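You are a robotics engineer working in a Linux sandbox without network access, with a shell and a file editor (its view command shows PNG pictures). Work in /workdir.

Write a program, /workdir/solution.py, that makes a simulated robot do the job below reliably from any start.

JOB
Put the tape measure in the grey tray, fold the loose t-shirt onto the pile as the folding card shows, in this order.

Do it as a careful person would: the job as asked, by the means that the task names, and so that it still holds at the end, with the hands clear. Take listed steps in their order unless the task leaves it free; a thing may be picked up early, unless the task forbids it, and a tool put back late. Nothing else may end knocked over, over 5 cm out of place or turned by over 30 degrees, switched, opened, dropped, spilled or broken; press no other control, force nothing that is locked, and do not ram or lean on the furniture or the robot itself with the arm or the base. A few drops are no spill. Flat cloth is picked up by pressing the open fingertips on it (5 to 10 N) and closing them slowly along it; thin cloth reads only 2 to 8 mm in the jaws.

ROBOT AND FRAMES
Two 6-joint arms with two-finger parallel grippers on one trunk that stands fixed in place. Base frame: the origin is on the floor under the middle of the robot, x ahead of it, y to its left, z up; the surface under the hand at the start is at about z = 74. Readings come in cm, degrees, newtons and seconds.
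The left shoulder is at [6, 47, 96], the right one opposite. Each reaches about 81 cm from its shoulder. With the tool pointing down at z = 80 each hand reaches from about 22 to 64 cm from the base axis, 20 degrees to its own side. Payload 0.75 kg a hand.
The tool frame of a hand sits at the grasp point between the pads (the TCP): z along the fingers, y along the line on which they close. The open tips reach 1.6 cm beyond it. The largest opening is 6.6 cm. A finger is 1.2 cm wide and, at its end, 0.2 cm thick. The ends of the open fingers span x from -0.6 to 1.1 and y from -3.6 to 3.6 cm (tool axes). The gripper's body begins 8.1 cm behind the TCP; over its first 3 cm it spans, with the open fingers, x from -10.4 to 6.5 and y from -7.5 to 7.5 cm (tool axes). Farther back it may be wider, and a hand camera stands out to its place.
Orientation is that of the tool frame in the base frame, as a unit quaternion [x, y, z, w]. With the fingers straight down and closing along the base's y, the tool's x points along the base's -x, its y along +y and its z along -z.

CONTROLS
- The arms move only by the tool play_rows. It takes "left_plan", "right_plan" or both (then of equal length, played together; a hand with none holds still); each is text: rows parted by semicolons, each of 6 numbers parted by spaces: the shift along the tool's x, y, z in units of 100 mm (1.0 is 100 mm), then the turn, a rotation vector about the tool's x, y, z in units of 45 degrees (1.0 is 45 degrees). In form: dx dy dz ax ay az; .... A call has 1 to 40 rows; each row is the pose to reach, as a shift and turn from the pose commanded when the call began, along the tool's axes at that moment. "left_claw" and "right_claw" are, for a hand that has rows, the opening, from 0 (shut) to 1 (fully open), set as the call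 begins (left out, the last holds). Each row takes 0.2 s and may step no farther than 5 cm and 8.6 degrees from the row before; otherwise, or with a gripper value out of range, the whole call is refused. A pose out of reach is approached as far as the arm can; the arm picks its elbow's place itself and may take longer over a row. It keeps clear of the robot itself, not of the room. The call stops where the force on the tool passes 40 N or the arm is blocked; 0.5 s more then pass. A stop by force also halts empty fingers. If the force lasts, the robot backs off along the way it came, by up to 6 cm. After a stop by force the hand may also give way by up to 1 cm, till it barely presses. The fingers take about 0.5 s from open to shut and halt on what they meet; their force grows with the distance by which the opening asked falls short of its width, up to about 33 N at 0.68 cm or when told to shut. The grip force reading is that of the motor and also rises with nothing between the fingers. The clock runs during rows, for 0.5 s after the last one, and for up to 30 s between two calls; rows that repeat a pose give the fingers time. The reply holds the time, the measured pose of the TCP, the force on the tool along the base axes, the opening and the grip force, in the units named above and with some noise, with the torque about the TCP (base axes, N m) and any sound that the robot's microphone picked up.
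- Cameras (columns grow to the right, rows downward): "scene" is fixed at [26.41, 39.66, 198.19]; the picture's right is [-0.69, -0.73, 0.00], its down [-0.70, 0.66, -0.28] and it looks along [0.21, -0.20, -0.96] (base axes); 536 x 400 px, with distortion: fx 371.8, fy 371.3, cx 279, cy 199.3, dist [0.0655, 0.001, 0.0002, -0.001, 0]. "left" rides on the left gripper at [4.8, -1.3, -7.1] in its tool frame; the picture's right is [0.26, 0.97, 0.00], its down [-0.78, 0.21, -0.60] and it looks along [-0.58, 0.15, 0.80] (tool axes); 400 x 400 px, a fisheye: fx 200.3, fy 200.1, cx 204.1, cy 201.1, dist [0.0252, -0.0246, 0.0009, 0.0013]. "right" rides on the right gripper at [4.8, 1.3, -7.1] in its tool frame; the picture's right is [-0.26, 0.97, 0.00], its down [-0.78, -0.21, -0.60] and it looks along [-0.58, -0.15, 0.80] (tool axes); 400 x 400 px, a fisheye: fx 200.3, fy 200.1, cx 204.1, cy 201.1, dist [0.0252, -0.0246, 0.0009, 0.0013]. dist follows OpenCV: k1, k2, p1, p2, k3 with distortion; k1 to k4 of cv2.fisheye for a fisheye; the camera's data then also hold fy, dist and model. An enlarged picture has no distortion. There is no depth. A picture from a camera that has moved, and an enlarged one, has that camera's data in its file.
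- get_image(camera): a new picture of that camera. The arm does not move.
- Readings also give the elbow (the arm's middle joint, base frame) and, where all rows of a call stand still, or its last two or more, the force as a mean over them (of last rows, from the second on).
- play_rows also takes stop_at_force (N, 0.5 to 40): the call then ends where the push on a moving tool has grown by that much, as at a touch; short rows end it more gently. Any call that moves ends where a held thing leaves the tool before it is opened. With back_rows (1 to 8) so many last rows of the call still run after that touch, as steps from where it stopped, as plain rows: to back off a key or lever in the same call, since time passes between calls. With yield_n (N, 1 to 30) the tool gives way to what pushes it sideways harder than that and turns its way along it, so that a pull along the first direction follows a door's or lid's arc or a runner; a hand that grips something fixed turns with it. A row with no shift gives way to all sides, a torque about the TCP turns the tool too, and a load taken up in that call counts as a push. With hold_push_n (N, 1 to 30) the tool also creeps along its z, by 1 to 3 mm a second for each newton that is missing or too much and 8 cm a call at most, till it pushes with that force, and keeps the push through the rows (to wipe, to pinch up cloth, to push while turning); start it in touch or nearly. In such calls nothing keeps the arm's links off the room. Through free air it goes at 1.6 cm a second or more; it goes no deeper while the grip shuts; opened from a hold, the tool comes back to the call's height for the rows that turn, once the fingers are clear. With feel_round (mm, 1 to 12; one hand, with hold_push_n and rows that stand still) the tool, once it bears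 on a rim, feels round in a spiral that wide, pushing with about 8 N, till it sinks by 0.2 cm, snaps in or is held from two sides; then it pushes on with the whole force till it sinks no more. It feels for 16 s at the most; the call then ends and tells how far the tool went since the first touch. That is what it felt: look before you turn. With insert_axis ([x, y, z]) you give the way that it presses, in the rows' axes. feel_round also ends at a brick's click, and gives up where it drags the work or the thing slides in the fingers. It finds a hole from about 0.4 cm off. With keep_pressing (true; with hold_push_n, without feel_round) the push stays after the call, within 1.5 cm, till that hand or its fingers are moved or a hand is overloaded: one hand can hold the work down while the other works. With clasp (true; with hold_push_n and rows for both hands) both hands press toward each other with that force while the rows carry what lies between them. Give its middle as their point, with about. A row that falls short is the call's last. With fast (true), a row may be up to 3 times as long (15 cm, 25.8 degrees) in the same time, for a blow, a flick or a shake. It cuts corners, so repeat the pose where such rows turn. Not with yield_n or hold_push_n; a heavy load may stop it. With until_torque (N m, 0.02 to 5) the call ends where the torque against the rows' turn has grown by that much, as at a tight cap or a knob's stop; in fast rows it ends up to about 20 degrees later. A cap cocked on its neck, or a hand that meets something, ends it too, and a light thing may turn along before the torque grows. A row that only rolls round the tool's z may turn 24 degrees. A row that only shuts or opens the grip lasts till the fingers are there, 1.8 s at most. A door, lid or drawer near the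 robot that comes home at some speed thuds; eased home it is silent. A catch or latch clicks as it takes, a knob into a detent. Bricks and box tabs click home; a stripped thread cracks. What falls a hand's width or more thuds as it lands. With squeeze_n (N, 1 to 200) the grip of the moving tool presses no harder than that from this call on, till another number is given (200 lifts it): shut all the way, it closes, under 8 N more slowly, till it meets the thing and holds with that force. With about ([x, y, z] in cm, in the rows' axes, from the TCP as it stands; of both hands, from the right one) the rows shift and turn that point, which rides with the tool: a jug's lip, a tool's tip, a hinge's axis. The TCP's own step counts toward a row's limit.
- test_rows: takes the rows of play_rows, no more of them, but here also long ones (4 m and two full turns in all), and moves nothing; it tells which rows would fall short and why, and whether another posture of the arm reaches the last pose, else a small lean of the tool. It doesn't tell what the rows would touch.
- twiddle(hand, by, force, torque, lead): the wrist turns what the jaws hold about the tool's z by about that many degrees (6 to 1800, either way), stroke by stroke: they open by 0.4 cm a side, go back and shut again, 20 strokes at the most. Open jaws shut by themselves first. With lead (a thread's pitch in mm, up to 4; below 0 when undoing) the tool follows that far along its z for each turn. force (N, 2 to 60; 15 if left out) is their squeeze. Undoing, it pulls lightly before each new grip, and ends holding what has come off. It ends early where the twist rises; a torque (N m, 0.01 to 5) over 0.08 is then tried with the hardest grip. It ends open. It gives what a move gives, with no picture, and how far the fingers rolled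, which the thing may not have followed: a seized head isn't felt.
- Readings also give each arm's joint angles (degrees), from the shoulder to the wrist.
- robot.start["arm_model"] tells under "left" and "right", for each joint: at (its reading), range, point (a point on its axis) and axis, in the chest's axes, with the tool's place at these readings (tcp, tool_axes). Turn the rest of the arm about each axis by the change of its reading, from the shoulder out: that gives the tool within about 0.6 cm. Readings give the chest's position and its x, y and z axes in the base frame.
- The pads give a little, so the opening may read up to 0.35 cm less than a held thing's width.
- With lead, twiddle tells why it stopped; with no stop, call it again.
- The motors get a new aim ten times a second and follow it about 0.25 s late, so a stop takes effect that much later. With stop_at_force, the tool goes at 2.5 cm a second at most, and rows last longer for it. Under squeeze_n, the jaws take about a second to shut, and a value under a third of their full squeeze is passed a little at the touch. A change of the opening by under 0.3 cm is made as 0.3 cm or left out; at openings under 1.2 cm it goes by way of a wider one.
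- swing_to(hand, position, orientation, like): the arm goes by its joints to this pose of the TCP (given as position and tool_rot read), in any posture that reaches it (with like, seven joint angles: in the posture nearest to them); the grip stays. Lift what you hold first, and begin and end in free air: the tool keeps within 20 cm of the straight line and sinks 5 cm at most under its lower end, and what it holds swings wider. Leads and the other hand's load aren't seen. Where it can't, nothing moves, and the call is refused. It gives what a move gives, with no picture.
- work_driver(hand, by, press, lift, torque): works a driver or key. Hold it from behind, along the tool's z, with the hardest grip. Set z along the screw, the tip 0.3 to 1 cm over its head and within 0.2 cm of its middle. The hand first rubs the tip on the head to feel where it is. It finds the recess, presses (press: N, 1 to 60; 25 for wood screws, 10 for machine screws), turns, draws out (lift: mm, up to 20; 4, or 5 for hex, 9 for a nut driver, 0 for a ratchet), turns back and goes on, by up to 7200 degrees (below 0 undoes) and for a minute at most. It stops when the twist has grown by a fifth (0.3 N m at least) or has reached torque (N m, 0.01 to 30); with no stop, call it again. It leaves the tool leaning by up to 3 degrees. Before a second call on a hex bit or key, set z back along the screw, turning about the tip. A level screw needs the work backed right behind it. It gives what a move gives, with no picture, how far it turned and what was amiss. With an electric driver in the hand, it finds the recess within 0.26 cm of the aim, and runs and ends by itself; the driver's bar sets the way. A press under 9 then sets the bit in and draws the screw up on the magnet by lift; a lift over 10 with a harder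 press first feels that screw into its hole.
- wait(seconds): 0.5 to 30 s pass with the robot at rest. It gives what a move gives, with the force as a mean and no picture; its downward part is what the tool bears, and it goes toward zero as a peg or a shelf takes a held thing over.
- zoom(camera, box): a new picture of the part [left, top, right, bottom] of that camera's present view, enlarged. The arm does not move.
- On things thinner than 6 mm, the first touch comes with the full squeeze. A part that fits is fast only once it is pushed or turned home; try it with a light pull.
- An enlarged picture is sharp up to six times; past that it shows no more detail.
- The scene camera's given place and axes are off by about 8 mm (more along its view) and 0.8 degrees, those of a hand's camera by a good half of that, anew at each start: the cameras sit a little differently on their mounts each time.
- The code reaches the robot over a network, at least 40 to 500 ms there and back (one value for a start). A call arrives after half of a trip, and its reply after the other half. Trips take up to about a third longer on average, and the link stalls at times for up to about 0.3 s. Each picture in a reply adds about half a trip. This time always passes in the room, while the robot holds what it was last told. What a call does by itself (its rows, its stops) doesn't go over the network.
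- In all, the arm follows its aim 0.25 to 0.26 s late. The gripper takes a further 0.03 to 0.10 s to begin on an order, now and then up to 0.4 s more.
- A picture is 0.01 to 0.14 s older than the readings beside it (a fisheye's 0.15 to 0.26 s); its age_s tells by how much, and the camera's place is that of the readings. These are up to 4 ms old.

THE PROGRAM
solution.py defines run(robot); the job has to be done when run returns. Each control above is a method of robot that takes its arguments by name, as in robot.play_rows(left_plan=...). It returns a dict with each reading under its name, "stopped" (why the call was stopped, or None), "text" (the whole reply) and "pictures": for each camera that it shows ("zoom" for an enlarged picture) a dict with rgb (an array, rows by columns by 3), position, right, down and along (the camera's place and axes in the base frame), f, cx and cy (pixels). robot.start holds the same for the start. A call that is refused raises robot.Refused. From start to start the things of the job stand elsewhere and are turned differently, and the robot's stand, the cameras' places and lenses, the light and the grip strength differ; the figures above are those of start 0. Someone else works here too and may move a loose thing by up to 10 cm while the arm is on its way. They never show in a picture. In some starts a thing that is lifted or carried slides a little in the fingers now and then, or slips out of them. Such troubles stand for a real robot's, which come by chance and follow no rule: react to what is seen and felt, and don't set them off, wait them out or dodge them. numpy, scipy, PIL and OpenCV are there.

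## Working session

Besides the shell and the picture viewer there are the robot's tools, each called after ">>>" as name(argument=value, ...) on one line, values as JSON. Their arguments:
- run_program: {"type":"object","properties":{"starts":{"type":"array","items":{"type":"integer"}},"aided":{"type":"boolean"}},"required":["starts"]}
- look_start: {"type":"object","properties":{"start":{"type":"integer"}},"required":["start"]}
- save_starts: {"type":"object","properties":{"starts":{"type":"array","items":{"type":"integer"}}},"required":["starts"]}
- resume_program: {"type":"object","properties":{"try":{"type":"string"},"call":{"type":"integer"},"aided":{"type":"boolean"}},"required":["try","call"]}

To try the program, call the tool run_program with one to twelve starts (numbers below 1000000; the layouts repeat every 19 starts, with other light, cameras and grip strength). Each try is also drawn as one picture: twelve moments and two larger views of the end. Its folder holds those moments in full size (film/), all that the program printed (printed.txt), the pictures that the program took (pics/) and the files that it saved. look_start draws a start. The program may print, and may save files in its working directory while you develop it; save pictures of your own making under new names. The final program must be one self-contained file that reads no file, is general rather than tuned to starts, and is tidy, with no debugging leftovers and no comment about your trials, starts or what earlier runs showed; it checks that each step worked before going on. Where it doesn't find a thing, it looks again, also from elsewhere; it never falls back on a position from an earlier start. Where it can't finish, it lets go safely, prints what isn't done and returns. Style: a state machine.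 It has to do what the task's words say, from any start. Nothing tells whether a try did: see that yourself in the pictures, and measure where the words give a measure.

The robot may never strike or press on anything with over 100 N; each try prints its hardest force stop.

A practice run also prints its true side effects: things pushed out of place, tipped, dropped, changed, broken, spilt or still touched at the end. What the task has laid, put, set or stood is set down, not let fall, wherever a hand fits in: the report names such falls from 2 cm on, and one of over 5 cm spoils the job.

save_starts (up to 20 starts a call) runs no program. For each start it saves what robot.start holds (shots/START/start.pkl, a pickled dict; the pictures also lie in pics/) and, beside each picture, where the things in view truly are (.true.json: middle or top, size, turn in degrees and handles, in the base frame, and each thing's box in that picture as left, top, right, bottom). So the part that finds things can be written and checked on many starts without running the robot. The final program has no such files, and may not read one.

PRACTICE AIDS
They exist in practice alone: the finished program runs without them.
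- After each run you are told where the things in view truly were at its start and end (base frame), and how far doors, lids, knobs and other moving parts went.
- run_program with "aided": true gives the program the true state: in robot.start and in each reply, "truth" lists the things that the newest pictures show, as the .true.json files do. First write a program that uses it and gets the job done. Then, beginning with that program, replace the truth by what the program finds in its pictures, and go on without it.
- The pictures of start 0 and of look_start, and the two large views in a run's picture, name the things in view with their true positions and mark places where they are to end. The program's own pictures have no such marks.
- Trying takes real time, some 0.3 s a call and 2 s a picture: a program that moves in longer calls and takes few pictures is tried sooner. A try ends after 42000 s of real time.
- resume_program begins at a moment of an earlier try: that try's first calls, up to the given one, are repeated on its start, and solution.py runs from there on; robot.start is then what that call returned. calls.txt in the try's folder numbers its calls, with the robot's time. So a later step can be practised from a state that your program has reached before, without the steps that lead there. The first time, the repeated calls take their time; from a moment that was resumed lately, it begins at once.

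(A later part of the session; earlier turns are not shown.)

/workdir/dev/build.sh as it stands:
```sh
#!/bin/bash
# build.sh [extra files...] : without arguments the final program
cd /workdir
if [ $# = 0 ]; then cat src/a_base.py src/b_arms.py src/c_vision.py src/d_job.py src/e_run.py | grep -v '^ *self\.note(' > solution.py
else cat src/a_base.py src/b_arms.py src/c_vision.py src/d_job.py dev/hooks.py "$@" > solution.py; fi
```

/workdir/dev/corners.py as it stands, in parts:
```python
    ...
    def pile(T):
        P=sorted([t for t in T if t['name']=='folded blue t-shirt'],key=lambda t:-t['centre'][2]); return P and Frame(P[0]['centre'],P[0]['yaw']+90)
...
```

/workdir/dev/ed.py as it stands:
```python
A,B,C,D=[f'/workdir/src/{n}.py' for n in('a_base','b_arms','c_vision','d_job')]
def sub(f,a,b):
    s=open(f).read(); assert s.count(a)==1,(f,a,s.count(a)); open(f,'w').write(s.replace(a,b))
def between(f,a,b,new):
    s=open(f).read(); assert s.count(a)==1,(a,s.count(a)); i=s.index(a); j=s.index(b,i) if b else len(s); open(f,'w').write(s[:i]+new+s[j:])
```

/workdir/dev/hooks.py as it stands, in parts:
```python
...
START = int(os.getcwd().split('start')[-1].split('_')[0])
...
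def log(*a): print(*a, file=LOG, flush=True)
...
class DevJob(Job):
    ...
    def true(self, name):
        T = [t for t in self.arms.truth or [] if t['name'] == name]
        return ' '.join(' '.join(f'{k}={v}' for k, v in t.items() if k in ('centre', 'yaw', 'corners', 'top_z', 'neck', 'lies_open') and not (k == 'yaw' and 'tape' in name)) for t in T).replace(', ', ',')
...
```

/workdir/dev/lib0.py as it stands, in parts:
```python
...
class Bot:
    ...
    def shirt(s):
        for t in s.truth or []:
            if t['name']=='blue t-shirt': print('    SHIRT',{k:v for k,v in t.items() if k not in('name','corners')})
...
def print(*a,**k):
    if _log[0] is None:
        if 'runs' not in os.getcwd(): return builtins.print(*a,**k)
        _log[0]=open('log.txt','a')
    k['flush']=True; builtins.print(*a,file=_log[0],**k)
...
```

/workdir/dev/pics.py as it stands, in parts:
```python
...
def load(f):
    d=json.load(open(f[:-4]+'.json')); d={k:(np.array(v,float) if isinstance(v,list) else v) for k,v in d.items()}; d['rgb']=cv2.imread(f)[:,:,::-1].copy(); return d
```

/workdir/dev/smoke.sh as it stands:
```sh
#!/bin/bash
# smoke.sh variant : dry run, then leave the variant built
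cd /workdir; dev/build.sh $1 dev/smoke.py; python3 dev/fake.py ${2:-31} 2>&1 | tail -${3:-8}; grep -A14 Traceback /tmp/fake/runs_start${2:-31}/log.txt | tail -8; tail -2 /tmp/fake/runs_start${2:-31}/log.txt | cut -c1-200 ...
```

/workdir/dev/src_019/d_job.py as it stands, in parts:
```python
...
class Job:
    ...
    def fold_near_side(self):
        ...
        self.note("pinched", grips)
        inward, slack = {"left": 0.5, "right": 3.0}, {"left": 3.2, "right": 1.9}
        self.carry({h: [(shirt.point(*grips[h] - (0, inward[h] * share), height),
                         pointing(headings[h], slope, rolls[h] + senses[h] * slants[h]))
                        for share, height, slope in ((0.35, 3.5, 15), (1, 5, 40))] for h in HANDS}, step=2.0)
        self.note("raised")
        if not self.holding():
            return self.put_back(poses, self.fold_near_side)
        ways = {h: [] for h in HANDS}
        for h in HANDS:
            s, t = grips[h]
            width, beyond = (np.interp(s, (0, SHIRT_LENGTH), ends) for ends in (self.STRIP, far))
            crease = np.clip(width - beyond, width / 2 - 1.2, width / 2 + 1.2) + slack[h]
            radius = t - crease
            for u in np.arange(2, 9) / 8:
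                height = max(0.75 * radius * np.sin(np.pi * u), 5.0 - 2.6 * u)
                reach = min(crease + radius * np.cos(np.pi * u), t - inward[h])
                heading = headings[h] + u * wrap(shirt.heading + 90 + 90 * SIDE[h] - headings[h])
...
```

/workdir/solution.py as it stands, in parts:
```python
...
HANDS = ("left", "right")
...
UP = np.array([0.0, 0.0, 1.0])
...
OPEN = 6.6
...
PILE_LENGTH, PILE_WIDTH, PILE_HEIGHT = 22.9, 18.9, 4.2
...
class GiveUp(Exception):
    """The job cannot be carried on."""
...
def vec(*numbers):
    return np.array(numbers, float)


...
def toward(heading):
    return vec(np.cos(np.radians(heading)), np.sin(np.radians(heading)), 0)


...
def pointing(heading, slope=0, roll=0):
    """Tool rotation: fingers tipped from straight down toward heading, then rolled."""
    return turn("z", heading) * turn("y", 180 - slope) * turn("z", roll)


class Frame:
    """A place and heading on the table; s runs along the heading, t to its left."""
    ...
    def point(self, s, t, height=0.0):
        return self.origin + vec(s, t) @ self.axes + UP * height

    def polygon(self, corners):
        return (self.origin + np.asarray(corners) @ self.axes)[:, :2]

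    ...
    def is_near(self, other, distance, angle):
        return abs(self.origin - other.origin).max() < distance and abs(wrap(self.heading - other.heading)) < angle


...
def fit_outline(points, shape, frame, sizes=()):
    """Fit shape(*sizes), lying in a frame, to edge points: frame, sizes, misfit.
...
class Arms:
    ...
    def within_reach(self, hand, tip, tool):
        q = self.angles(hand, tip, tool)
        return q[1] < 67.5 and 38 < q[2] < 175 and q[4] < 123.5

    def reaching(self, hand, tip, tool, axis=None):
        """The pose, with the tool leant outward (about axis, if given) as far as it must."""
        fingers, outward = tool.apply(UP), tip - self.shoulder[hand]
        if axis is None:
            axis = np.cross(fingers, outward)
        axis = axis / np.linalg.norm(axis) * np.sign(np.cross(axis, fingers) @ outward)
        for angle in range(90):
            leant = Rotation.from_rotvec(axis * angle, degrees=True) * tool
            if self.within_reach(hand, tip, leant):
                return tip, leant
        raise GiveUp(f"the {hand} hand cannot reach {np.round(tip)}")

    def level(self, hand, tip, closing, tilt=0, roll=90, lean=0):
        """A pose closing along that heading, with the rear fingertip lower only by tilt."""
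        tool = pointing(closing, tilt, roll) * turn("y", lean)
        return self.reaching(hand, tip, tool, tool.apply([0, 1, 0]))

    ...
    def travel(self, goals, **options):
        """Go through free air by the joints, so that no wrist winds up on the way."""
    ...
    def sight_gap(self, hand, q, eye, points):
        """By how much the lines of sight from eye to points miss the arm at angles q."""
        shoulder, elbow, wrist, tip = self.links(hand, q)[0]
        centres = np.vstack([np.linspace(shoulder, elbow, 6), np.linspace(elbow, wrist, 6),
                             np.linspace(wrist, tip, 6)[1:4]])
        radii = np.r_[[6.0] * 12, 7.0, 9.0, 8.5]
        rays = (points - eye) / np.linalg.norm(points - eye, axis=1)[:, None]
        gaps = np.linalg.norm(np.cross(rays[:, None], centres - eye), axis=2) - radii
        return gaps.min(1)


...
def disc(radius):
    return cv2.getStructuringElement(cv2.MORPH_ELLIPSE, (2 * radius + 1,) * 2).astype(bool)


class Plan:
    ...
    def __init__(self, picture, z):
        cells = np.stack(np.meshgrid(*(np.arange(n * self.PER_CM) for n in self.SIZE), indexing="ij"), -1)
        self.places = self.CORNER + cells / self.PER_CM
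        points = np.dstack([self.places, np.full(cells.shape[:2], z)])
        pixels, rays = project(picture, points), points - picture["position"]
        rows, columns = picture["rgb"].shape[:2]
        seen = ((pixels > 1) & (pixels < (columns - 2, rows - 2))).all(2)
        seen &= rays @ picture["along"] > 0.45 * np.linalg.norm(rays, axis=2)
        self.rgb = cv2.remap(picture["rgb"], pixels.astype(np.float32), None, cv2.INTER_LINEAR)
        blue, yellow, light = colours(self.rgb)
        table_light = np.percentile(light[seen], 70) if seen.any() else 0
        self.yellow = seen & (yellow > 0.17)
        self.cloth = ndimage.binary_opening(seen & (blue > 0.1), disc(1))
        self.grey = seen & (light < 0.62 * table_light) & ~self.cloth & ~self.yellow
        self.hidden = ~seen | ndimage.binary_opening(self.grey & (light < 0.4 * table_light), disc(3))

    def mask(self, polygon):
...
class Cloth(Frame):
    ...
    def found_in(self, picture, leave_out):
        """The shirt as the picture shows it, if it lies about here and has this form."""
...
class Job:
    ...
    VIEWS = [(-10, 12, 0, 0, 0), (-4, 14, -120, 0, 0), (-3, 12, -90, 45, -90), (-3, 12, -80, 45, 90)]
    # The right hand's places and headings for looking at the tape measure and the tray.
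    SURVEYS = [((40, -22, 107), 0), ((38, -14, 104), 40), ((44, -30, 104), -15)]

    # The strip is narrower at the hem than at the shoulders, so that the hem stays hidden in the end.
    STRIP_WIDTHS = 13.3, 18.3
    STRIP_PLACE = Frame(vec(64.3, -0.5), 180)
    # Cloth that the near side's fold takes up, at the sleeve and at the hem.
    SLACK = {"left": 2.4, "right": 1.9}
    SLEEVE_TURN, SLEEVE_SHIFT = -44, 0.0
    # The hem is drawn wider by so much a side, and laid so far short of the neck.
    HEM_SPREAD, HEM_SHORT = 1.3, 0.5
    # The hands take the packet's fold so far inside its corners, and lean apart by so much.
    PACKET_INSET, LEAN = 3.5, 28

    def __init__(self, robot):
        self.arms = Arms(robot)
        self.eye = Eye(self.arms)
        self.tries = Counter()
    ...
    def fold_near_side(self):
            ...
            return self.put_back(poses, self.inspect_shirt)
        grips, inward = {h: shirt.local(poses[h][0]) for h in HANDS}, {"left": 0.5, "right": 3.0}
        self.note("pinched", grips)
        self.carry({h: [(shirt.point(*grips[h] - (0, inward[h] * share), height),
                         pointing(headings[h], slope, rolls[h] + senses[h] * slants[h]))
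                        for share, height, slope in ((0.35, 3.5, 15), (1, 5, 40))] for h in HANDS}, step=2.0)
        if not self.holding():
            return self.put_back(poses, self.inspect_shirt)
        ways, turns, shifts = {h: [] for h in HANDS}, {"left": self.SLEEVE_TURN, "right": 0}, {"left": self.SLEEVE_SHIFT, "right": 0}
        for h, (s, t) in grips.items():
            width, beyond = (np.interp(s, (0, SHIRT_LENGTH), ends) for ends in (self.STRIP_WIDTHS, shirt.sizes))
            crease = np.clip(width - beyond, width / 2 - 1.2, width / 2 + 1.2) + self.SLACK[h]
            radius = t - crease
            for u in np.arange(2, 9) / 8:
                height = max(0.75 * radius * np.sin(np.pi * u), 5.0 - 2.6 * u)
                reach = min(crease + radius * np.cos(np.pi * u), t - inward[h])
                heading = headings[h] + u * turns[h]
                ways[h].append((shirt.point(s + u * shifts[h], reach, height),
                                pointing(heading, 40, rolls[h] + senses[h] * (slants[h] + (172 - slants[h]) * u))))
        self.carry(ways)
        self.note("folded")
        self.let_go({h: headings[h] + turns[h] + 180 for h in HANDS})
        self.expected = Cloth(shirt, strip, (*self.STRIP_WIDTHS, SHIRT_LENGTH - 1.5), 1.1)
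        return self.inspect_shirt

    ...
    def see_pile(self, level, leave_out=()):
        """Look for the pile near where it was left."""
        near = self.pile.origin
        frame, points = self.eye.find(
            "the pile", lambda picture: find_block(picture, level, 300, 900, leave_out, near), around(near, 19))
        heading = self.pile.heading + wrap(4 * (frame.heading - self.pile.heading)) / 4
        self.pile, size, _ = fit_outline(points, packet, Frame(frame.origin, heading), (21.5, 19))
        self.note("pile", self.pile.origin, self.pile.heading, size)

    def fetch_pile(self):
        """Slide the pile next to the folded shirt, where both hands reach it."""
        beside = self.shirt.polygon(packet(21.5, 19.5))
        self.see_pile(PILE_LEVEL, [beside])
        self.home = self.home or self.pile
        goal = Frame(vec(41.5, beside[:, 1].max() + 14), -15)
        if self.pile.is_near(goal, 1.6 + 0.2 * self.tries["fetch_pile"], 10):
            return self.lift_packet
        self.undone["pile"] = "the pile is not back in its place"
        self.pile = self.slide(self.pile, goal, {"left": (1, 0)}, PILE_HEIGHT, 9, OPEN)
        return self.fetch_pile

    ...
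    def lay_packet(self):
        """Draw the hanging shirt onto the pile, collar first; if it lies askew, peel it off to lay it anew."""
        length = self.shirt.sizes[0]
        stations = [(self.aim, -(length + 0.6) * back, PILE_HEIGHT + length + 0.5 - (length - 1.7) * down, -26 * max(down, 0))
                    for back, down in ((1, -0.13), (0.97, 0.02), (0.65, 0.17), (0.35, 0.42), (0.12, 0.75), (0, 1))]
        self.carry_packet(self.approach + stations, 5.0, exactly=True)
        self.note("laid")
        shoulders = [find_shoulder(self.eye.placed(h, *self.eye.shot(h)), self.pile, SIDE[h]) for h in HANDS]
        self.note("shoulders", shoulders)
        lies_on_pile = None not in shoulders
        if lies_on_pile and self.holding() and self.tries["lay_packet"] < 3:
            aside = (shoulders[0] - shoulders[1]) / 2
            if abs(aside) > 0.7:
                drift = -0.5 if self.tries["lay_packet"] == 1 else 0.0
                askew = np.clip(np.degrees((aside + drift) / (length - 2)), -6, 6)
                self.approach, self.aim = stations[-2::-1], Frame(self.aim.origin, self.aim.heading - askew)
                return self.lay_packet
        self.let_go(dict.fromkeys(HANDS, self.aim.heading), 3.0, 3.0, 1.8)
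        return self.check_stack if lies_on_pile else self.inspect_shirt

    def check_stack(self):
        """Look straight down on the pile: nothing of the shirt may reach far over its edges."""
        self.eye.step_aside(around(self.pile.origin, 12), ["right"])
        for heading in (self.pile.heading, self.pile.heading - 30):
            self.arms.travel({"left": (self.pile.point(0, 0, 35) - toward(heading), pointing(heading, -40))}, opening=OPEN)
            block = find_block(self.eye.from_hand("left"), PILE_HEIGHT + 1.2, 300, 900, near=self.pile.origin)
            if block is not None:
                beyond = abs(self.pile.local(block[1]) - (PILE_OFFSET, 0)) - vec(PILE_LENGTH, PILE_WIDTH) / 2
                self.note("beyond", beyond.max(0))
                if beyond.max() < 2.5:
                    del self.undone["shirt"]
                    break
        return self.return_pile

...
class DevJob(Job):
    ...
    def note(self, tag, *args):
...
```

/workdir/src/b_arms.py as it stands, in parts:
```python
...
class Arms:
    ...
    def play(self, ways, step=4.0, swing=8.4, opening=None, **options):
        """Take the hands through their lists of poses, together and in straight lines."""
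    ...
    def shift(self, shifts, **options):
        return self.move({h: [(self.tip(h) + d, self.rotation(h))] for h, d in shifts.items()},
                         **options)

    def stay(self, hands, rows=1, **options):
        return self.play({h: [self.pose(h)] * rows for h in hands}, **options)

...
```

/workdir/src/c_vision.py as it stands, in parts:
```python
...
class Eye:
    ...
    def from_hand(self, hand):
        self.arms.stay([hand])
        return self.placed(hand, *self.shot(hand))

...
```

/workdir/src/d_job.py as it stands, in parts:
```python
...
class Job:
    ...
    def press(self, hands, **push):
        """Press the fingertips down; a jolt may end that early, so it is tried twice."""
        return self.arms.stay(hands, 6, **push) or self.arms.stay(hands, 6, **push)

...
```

View /workdir/runs/021_start40/film.png

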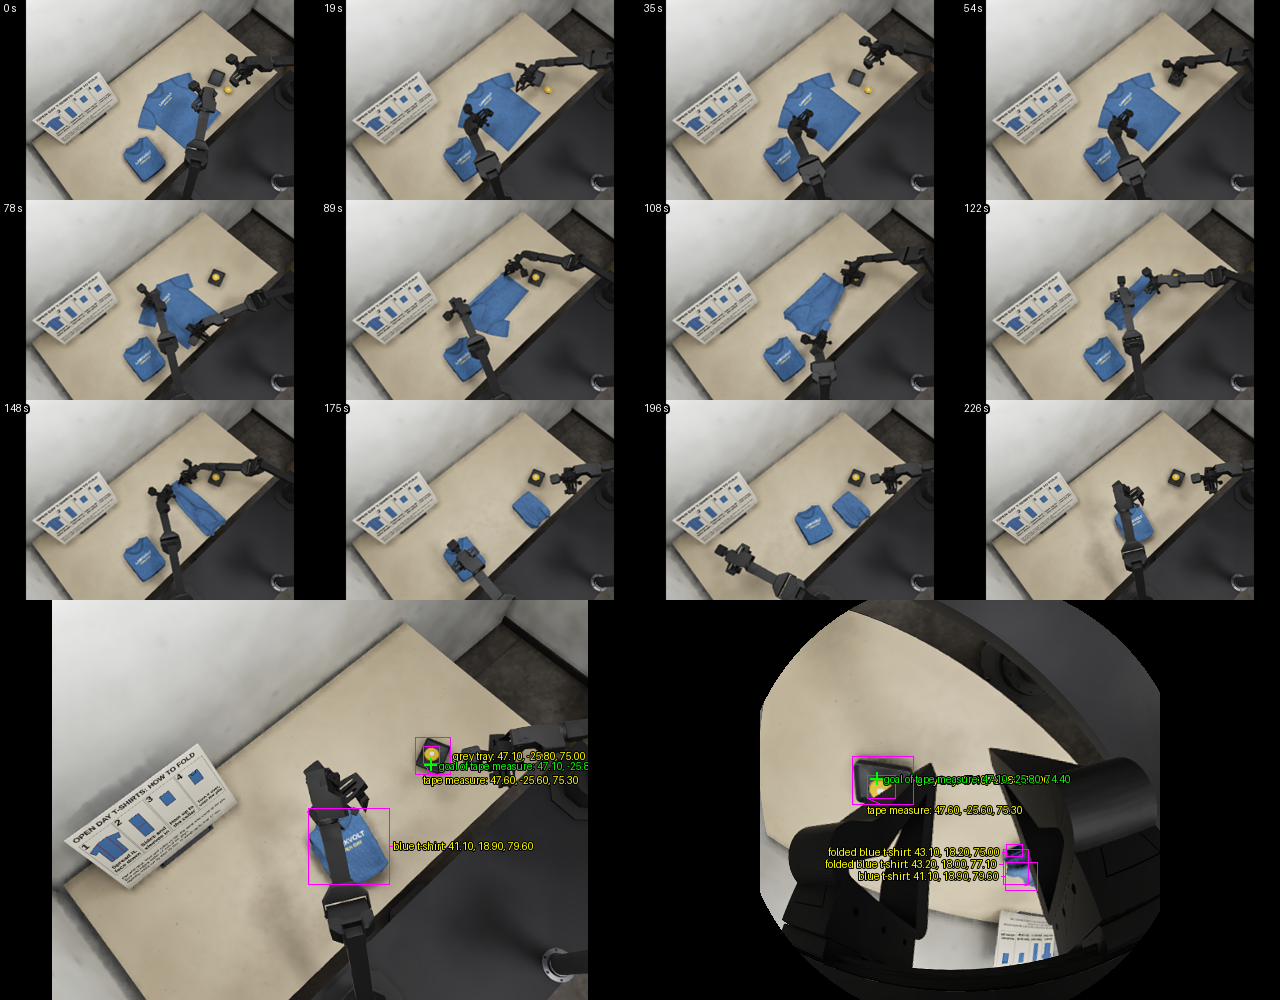

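```bash
cd /workdir && cp -r src dev/src_021 && python3 - <<'E'
exec(open('dev/ed.py').read())
between(B,'    def reaching(','    def level(','''    def reaching(self, hand, tip, tool, axis=None):
        """The pose, with the tool leant outward as far as it must; about axis first, if that is given."""
        fingers, outward = tool.apply(UP), tip - self.shoulder[hand]
        about = np.cross(fingers, outward) if axis is None else axis
        about = about / np.linalg.norm(about) * np.sign(np.cross(about, fingers) @ outward)
        leans = [Rotation.from_rotvec(about * angle, degrees=True) * tool for angle in range(90)]
        for leant in leans:
            if self.within_reach(hand, tip, leant):
                return tip, leant
        if axis is None:
            raise GiveUp(f"the {hand} hand cannot reach {np.round(tip)}")
        return self.reaching(hand, tip, max(leans, key=lambda leant: leant.apply(UP) @ outward))

''')
sub(B,'''np.linspace(wrist, tip, 6)[1:4]])
        radii = np.r_[[6.0] * 12, 7.0, 9.0, 8.5]''','''np.linspace(wrist, tip, 6)[1:]])
        radii = np.r_[[6.0] * 12, 7.0, 9.0, 8.5, 5.5, 4.0]''')
sub(C,'''        self.hidden = ~seen | ndimage.binary_opening(self.grey & (light < 0.4 * table_light), disc(3))
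''','''        dark = self.grey & (light < 0.4 * table_light)
        self.hidden = ~seen | ndimage.binary_dilation(ndimage.binary_opening(dark, disc(3)), disc(1), 24, dark)
''')
sub(D,'''    SLACK = {"left": 2.4, "right": 1.9}
    SLEEVE_TURN, SLEEVE_SHIFT = -44, 0.0
''','''    SLACK = {"left": 2.8, "right": 1.9}
    # On the way over, the cuff is turned and drawn toward the collar by so much, to make the sleeve lie flat.
    TWIST, PULL = {"left": -60, "right": 0}, {"left": 1.3, "right": 0.0}
''')
sub(D,'''        ways, turns, shifts = {h: [] for h in HANDS}, {"left": self.SLEEVE_TURN, "right": 0}, {"left": self.SLEEVE_SHIFT, "right": 0}
''','''        ways = {h: [] for h in HANDS}
''')
sub(D,'''                heading = headings[h] + u * turns[h]
                ways[h].append((shirt.point(s + u * shifts[h], reach, height),
                                pointing(heading, 40, rolls[h] + senses[h] * (slants[h] + (172 - slants[h]) * u))))
''','''                roll = rolls[h] + senses[h] * (slants[h] + (172 - slants[h]) * u)
                ways[h].append((shirt.point(s + u * self.PULL[h], reach, height),
                                pointing(headings[h] + u * self.TWIST[h], 40, roll)))
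''')
sub(D,'headings[h] + turns[h] + 180','headings[h] + self.TWIST[h] + 180')
sub(D,'''        self.pile, size, _ = fit_outline(points, packet, Frame(frame.origin, heading), (21.5, 19))
        self.note("pile", self.pile.origin, self.pile.heading, size)''','''        self.pile = fit_outline(points, packet, Frame(frame.origin, heading), (21.5, 19))[0]
        self.note("pile", self.pile.origin, self.pile.heading)''')
sub(D,'''        goal = Frame(vec(41.5, beside[:, 1].max() + 14), -15)
        if self.pile.is_near(goal, 1.6 + 0.2 * self.tries["fetch_pile"], 10):''','''        goal = Frame(vec(41.5, beside[:, 1].max() + 13.5), -17)
        if self.pile.is_near(goal, 1.6 + 0.2 * self.tries["fetch_pile"], 5 + self.tries["fetch_pile"]):''')
sub(D,'''            if abs(aside) > 0.7:
                drift = -0.5 if self.tries["lay_packet"] == 1 else 0.0
                askew = np.clip(np.degrees((aside + drift) / (length - 2)), -6, 6)
''','''            if abs(aside) > 1.0:
                askew = np.clip(np.degrees(0.85 * aside / (length - 2)), -6, 6)
''')
sub(D,'''        stations = [(self.aim, -(length + 0.6) * back, PILE_HEIGHT + length + 0.5 - (length - 1.7) * down, -26 * max(down, 0))
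                    for back, down in ((1, -0.13), (0.97, 0.02), (0.65, 0.17), (0.35, 0.42), (0.12, 0.75), (0, 1))]
''','''        top = PILE_HEIGHT + length + 0.5
        stations = [(self.aim, -(length + 0.6) * back, top - (length - 1.7) * down, -26 * max(down, 0))
                    for back, down in ((1, -0.13), (0.97, 0.02), (0.65, 0.17), (0.35, 0.42), (0.12, 0.75), (0, 1))]
''')
sub(D,'''            self.arms.travel({"left": (self.pile.point(0, 0, 35) - toward(heading), pointing(heading, -40))}, opening=OPEN)
''','''            above = self.pile.point(0, 0, 35) - toward(heading)
            self.arms.travel({"left": (above, pointing(heading, -40))}, opening=OPEN)
''')
E
awk 'length>120{print FILENAME": "FNR": "length}' src/*.py
dev/build.sh; python3 - <<'E'
import pickle,glob,numpy as np,cv2,warnings
src=open('/workdir/solution.py').read(); new={}; exec(src,new)
old={}; exec(''.join(open(f'/workdir/dev/src_021/{f}.py').read() for f in ('a_base','b_arms','c_vision')),old)
np.set_printoptions(precision=1,suppress=True,linewidth=200)
for s in range(31,43):
  out=[]
  for f in sorted(glob.glob(f'/workdir/runs/021_start{s}/v*_lift_packet.pkl'))[:1]:
    d=pickle.load(open(f,'rb')); S=pickle.load(open(sorted(glob.glob(f'/workdir/runs/021_start{s}/s*_lift_packet.pkl'))[0],'rb'))['job']
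    for m in (old,new):
        o,h,_,sz,lv,_=S['shirt']['C']; g=m['Cloth'](m['Frame'](o,h),m['packet'],sz,lv); pile=m['Frame'](*S['pile']['F'])
        c=g.found_in(d['pic'],[pile.polygon(m['rectangle'](24.9,20.4))])
        out.append(None if c is None else (c.origin[:2],round(float(c.heading),1),c.sizes,np.array([m['crossing'](c.edge,(0,t),180) for t in (-5,5)])))
  print(s,*out)
E
```

```text
31 (array([32.7, -4.4]), 179.0, array([20. , 16.3]), array([ 9.7, 10.4])) (array([32.4, -4.5]), 180.1, array([20.6, 16.3]), array([10.4, 10.6]))
32 (array([32.9, -6.8]), 179.7, array([19.2, 17.4]), array([9.7, 9.6])) (array([33. , -6.8]), 179.7, array([19. , 17.4]), array([9.6, 9.5]))
33 (array([33.5, -7.1]), 178.8, array([20.4, 17.6]), array([10.1, 10.3])) (array([33.5, -7.1]), 178.8, array([20.4, 17.6]), array([10.1, 10.3]))
34 (array([33. , -7.1]), 179.1, array([20.2, 16.3]), array([10.2, 10.5])) (array([33., -7.]), 178.0, array([20.3, 16.2]), array([10. , 10.6]))
35 (array([32.9, -6.5]), 179.4, array([19.7, 18.1]), array([10. ,  9.9])) (array([33. , -6.5]), 179.4, array([19.7, 18.1]), array([10. ,  9.8]))
36 (array([32.8, -6.6]), 180.4, array([20.6, 17.8]), array([10.5, 10.4])) (array([32.6, -6.6]), 180.1, array([21.1, 17.8]), array([10.8, 10.8]))
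37 (array([32.7, -5.5]), 178.5, array([20.5, 16.9]), array([10.3, 10.3])) (array([32.7, -5.5]), 178.2, array([20.5, 16.9]), array([10.3, 10.3]))
38 (array([33. , -6.8]), 177.4, array([20.7, 17.5]), array([10.3, 10.3])) (array([33. , -6.8]), 177.4, array([20.7, 17.5]), array([10.3, 10.3]))
39 (array([33.3, -6.4]), 178.0, array([20.1, 16.7]), array([10.1, 10.1])) (array([33.3, -6.4]), 178.0, array([20.1, 16.7]), array([10. , 10.2]))
40 (array([33.3, -6.3]), 178.2, array([20.5, 17.3]), array([10.2, 10.3])) (array([33.3, -6.3]), 178.2, array([20.5, 17.3]), array([10.2, 10.3]))
41 (array([32.6, -6.8]), 178.1, array([20.9, 16.8]), array([10.5, 10.4])) (array([32.9, -6.8]), 177.2, array([20.4, 16.8]), array([10.2, 10.3]))
42 (array([32.8, -5.4]), 179.4, array([19.9, 17.7]), array([5.1, 9.7])) None
```

```bash
cd /workdir && cat > dev/regress.py <<'E'
import pickle,glob,numpy as np,cv2,sys,re
new={}; exec(''.join(open(f'/workdir/src/{f}.py').read() for f in ('a_base','b_arms','c_vision')),new)
old={}; exec(''.join(open(f'/workdir/dev/src_021/{f}.py').read() for f in ('a_base','b_arms','c_vision')),old)
np.set_printoptions(precision=1,suppress=True,linewidth=200)
for run in sys.argv[1:]:
 for D in sorted(glob.glob(f'/workdir/runs/{run}_start*')):
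  Ss=sorted(glob.glob(D+'/s*_inspect_shirt.pkl')); Vs=[v for v in sorted(glob.glob(D+'/v*.pkl')) if re.search('(spread_face_down|fold_near_side|swing_strip|fold_hem|shift_packet).pkl',v)][1:]
  if len(Ss)!=len(Vs): print(D,'mismatch',len(Ss),len(Vs)); continue
  line=[]
  for sf,vf in zip(Ss,Vs):
    S=pickle.load(open(sf,'rb'))['job']; d=pickle.load(open(vf,'rb')); r=[]
    for m in (old,new):
        o,h,shape,sz,lv,_=S['expected']['C']; g=m['Cloth'](m['Frame'](o,h),m[shape],sz,lv); pile=m['Frame'](*S['pile']['F'])
        c=g.found_in(d['pic'],[pile.polygon(m['rectangle'](24.9,20.4))])
        r.append(None if c is None else np.r_[c.origin[:2],c.heading/3,c.sizes])
    line.append('NONE' if r[1] is None else 'oldNone' if r[0] is None else f'{abs(r[0]-r[1]).max():.1f}')
  print(D[-11:],*line)
E
python3 dev/regress.py 021; cat dev/fake.py | head -60
```

```text
021_start31 0.0 0.5 0.2 0.1 0.1
021_start32 0.0 0.0 0.1 0.4 0.1
021_start33 0.0 0.0 0.0 0.1 0.0
021_start34 0.0 0.0 0.3 0.6 0.4
021_start35 0.0 0.0 0.4 0.1 0.1
021_start36 0.0 0.3 0.2 0.2 0.1
021_start37 0.0 0.3 0.1 0.1 0.3
021_start38 0.0 0.0 0.1 0.1 0.3 0.0
021_start39 0.0 0.0 0.1 0.1 0.0
021_start40 0.0 0.0 0.0 0.0 0.0
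021_start41 0.0 0.0 0.1 0.2 0.3
021_start42 0.0 0.0 0.1 0.3 0.1
"""Kinematic stand-in that runs solution.py without physics, to catch errors and joint-limit trouble."""
import sys,os,pickle,copy,importlib.util,numpy as np
sys.path.insert(0,'/workdir/dev')
import lib0
from lib0 import Rot,ik
class Fake:
    class Refused(Exception): pass
    def __init__(s,n):
        s.start=pickle.load(open(f'/workdir/shots/{n%19}/start.pkl','rb')); s.cur=dict(s.start); s.n=0
        import json; import glob; s.cur['truth']=[t for f in sorted(glob.glob(f'/workdir/shots/{n%19}/pics/*.true.json'))[::-1]+['/workdir/shots/5/pics/000_scene.true.json','/workdir/shots/0/pics/000_scene.true.json'] for t in json.load(open(f))['things']]
    def play_rows(s,**k):
        s.n+=1; c=dict(s.cur); c["pictures"]={}; c["text"]=""; N=set()
        for h in('left','right'):
            if h+'_claw' in k: c[h+'_gripper_width']=max(0.3,k[h+'_claw']*6.6)
            if h+'_plan' not in k: continue
            rows=np.array([[float(x) for x in r.split()] for r in k[h+'_plan'].split(';')]); N.add(len(rows)); assert len(rows)<=40
            p0=np.array(c[h+'_position']); r0=Rot.from_quat(c[h+'_tool_rot']); pp,rp=p0,r0; f=3 if k.get('fast') else 1; jr=c[h+'_joint angles']; m=-1 if h=='left' else 1; qp=np.array([m*jr[0],jr[1],jr[3],m*jr[4],jr[5],m*jr[6]]); warn=set(); gaps={}
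            for i,row in enumerate(rows):
                p=p0+r0.apply(row[:3]*10); r=r0*Rot.from_rotvec(row[3:]*45,degrees=True)
                assert np.linalg.norm(p-pp)<=5*f+1e-6,('step',s.n,h,np.linalg.norm(p-pp)); assert np.degrees((rp.inv()*r).magnitude())<=8.6*f+1e-6,('turn',s.n,h)
                for u in(.25,.5,.75,1):
                    q=ik(h,pp+(p-pp)*u,rp*Rot.from_rotvec((rp.inv()*r).as_rotvec()*u))
                    if q is None: warn.add('far'); continue
                    alt=[q.copy(),q*[1,1,1,1,-1,1]+[0,0,0,180,0,180]]
                    for a in alt:
                        for j in(3,5): a[j]=qp[j]+(a[j]-qp[j]+180)%360-180
                    q=min(alt,key=lambda a:np.abs(a-qp).sum())
                    if q[1]>70: warn.add('shoulder')
                    if q[4]>126 or q[4]<-105: warn.add('pitch')
                    if abs(q[3]-qp[3])>10: warn.add('singular')
                    if abs(q[3])>168: warn.add('roll1')
                    if abs(q[5])>168: warn.add('roll2')
                    qp=q
                pp,rp=p,r
                for what,g in s.job.clearance(h,p,r,c[h+'_gripper_width']).items():
                    if g<1.5: gaps[what]=min(gaps.get(what,9),round(float(g),1))
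            m=-1 if h=='left' else 1; c[h+'_joint angles']=[m*qp[0],qp[1],0,qp[2],m*qp[3],qp[4],m*qp[5]]
            if warn or gaps: sys.stderr.write(f'call {s.n} {s.job.name} {h} {warn or ""} {gaps or ""} end {pp.round(1)} q {qp.round()}\n')
            c[h+'_position']=list(pp); c[h+'_tool_rot']=list(rp.as_quat())
        assert len(N)==1; c['clock']=round(c['clock']+0.2*N.pop()+0.7,1); s.cur=c; return c
    def get_image(s,camera): s.n+=1; return dict(s.cur,pictures={camera:s.start['pictures'][camera]})
    def zoom(s,camera,box): s.n+=1; return dict(s.cur,pictures={'zoom':s.start['pictures'][camera]})
    def swing_to(s,hand,position,orientation,like):
        s.n+=1; sys.stderr.write(f'call {s.n} swing {hand}\n'); s.cur=dict(s.cur); s.cur.update({hand+'_position':position,hand+'_tool_rot':orientation,hand+'_joint angles':like}); return s.cur
    def wait(s,seconds): s.n+=1; return s.cur
    def test_rows(s,**k): return dict(s.cur)
if __name__=='__main__':
    for n in map(int,sys.argv[1:]):
        os.makedirs(f'/tmp/fake/runs_start{n}',exist_ok=True); os.chdir(f'/tmp/fake/runs_start{n}'); lib0._log[0]=open('log.txt','w')
        sp=importlib.util.spec_from_file_location('sol','/workdir/solution.py'); m=importlib.util.module_from_spec(sp); sp.loader.exec_module(m)
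        f=Fake(n); sys.stderr.write(f'--- {n}\n'); m.run(f); sys.stderr.write(f'    clock {f.cur["clock"]}\n')
```

```bash
cd /workdir && cat > dev/v_22.py <<'E'
#     twist, left slack, pull
V = {49: (-75, 2.8, 1.3), 50: (-75, 2.8, 1.3), 51: (-75, 2.8, 1.3), 52: (-75, 2.8, 0.4), 53: (-75, 2.8, 0.4), 54: (-75, 2.8, 0.4)}
class J(DevJob):
    _t, _s, _p = V.get(START, (-60, 2.8, 1.3))
    SLACK = {'left': _s, 'right': 1.9}; TWIST = {'left': _t, 'right': 0}; PULL = {'left': _p, 'right': 0}
    def views(self, tag):
        h = self.pile.heading; pics = []
        for s, t in ((0, -4), (0, 4), (-5, 0)):
            self.arms.travel({"left": (self.pile.point(s, t, 29) - toward(h), pointing(h, -40))}, opening=OPEN)
            self.arms.stay(['left'], 3); pics.append(self.eye.from_hand('left'))
        pickle.dump(dict(pics=pics, truth=self.arms.truth, pile=(self.pile.origin, h)), open(f'stereo_{tag}.pkl', 'wb')); log('  views', tag, self.true('blue t-shirt'))
    def return_pile(self):
        if self.tries['return_pile'] == 1 and self.tries['check_stack']:
            self.views('a')
            for s, t in ((-8, 3.5), (-8, -3.5), (4, 3.5), (4, -3.5)):
                pose = self.arms.level('left', self.pile.point(s, t, 8.0), self.pile.heading + 90)
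                self.arms.travel({'left': (pose[0] + UP * 3, pose[1])}, opening=4.0)
                self.arms.play({'left': [(pose[0] - UP * 2, pose[1])]}, step=1.0)
                self.press(['left'], hold_push_n=4); self.note('patted'); self.arms.shift({'left': UP * 6}, step=2.0)
            self.views('b')
        return super().return_pile()
def make(robot): return J(robot)
E
dev/smoke.sh dev/v_22.py 43 8; dev/smoke.sh dev/v_22.py 50 8
```

```text
call 95 lay_packet left {'roll2'}  end [34.1 25.3 81.6] q [-24.  12. 141. -95.  26. 171.]
call 96 lay_packet left {'roll2'}  end [34.1 25.3 81.6] q [-24.  12. 141. -95.  26. 171.]
call 99 lay_packet left {'roll2'}  end [33.5 25.4 81.6] q [ -26.   10.  144. -108.   22.  171.]
call 100 lay_packet left {'roll2'}  end [33.5 25.4 81.6] q [ -26.   10.  144. -108.   22.  171.]
call 103 lay_packet left {'roll2'}  end [33.5 25.4 81.6] q [ -26.   10.  144. -108.   22.  171.]
call 104 lay_packet left {'roll2'}  end [30.4 26.  90.5] q [-28. -13. 145. -55.  25. 113.]
    clock 242.7
Done.
== finish #155 t=238.9 real=3
end {} 242.7 3
call 95 lay_packet left {'roll2'}  end [34.1 25.9 81.6] q [-22.  12. 142. -94.  26. 171.]
call 96 lay_packet left {'roll2'}  end [34.1 25.9 81.6] q [-22.  12. 142. -94.  26. 171.]
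call 99 lay_packet left {'roll2'}  end [34.8 25.7 81.6] q [-20.  13. 138. -84.  30. 170.]
call 100 lay_packet left {'roll2'}  end [34.8 25.7 81.6] q [-20.  13. 138. -84.  30. 170.]
call 103 lay_packet left {'roll2'}  end [34.8 25.7 81.6] q [-20.  13. 138. -84.  30. 170.]
call 104 lay_packet left {'roll2'}  end [31.9 26.9 90.6] q [-20.  -8. 140. -56.  37. 137.]
    clock 241.7
Done.
== finish #155 t=237.9 real=2
end {} 241.7 2
```

```bash
cd /workdir && dev/smoke.sh dev/v_22.py 50 60 | grep -v "lay_packet left {'roll2'}" | cut -c1-150; grep -c "def views" solution.py
```

```text
--- 50
call 14 calibrate right {'roll2'}  end [44.  -4.  88.8] q [  39.   31.   91.   54.   35. -169.]
call 15 calibrate right {'roll2'}  end [44.  -4.  88.8] q [  39.   31.   91.   54.   35. -169.]
call 43 spread_face_down right {'roll2'}  end [ 62.3 -14.7  86.4] q [  21.   54.   48.   36.   59. -164.]
call 50 fold_near_side left {'singular'}  end [33.3 23.2 80.2] q [ -28.   16.  142. -116.   26.   60.]
call 53 fold_near_side right {'roll2'}  end [ 56.2 -17.6  86.3] q [ 18.  45.  66.  43.  64. 170.]
call 69 fold_hem left {'roll2'}  end [24.5  5.1 79.3] q [-49.  32. 117. -88.  41. 170.]
call 70 fold_hem left {'roll2'}  end [24.5  5.2 79.3] q [-49.  32. 117. -88.  41. 170.]
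call 71 fold_hem left {'roll2'}  end [24.5  5.2 79.3] q [-49.  32. 117. -88.  41. 170.]
call 72 fold_hem left {'roll2'}  end [26.   9.4 88.3] q [-43.  16. 121. -71.  47. 154.]
    clock 241.7
Done.
== finish #155 t=237.9 real=2
end {} 241.7 2
1
```

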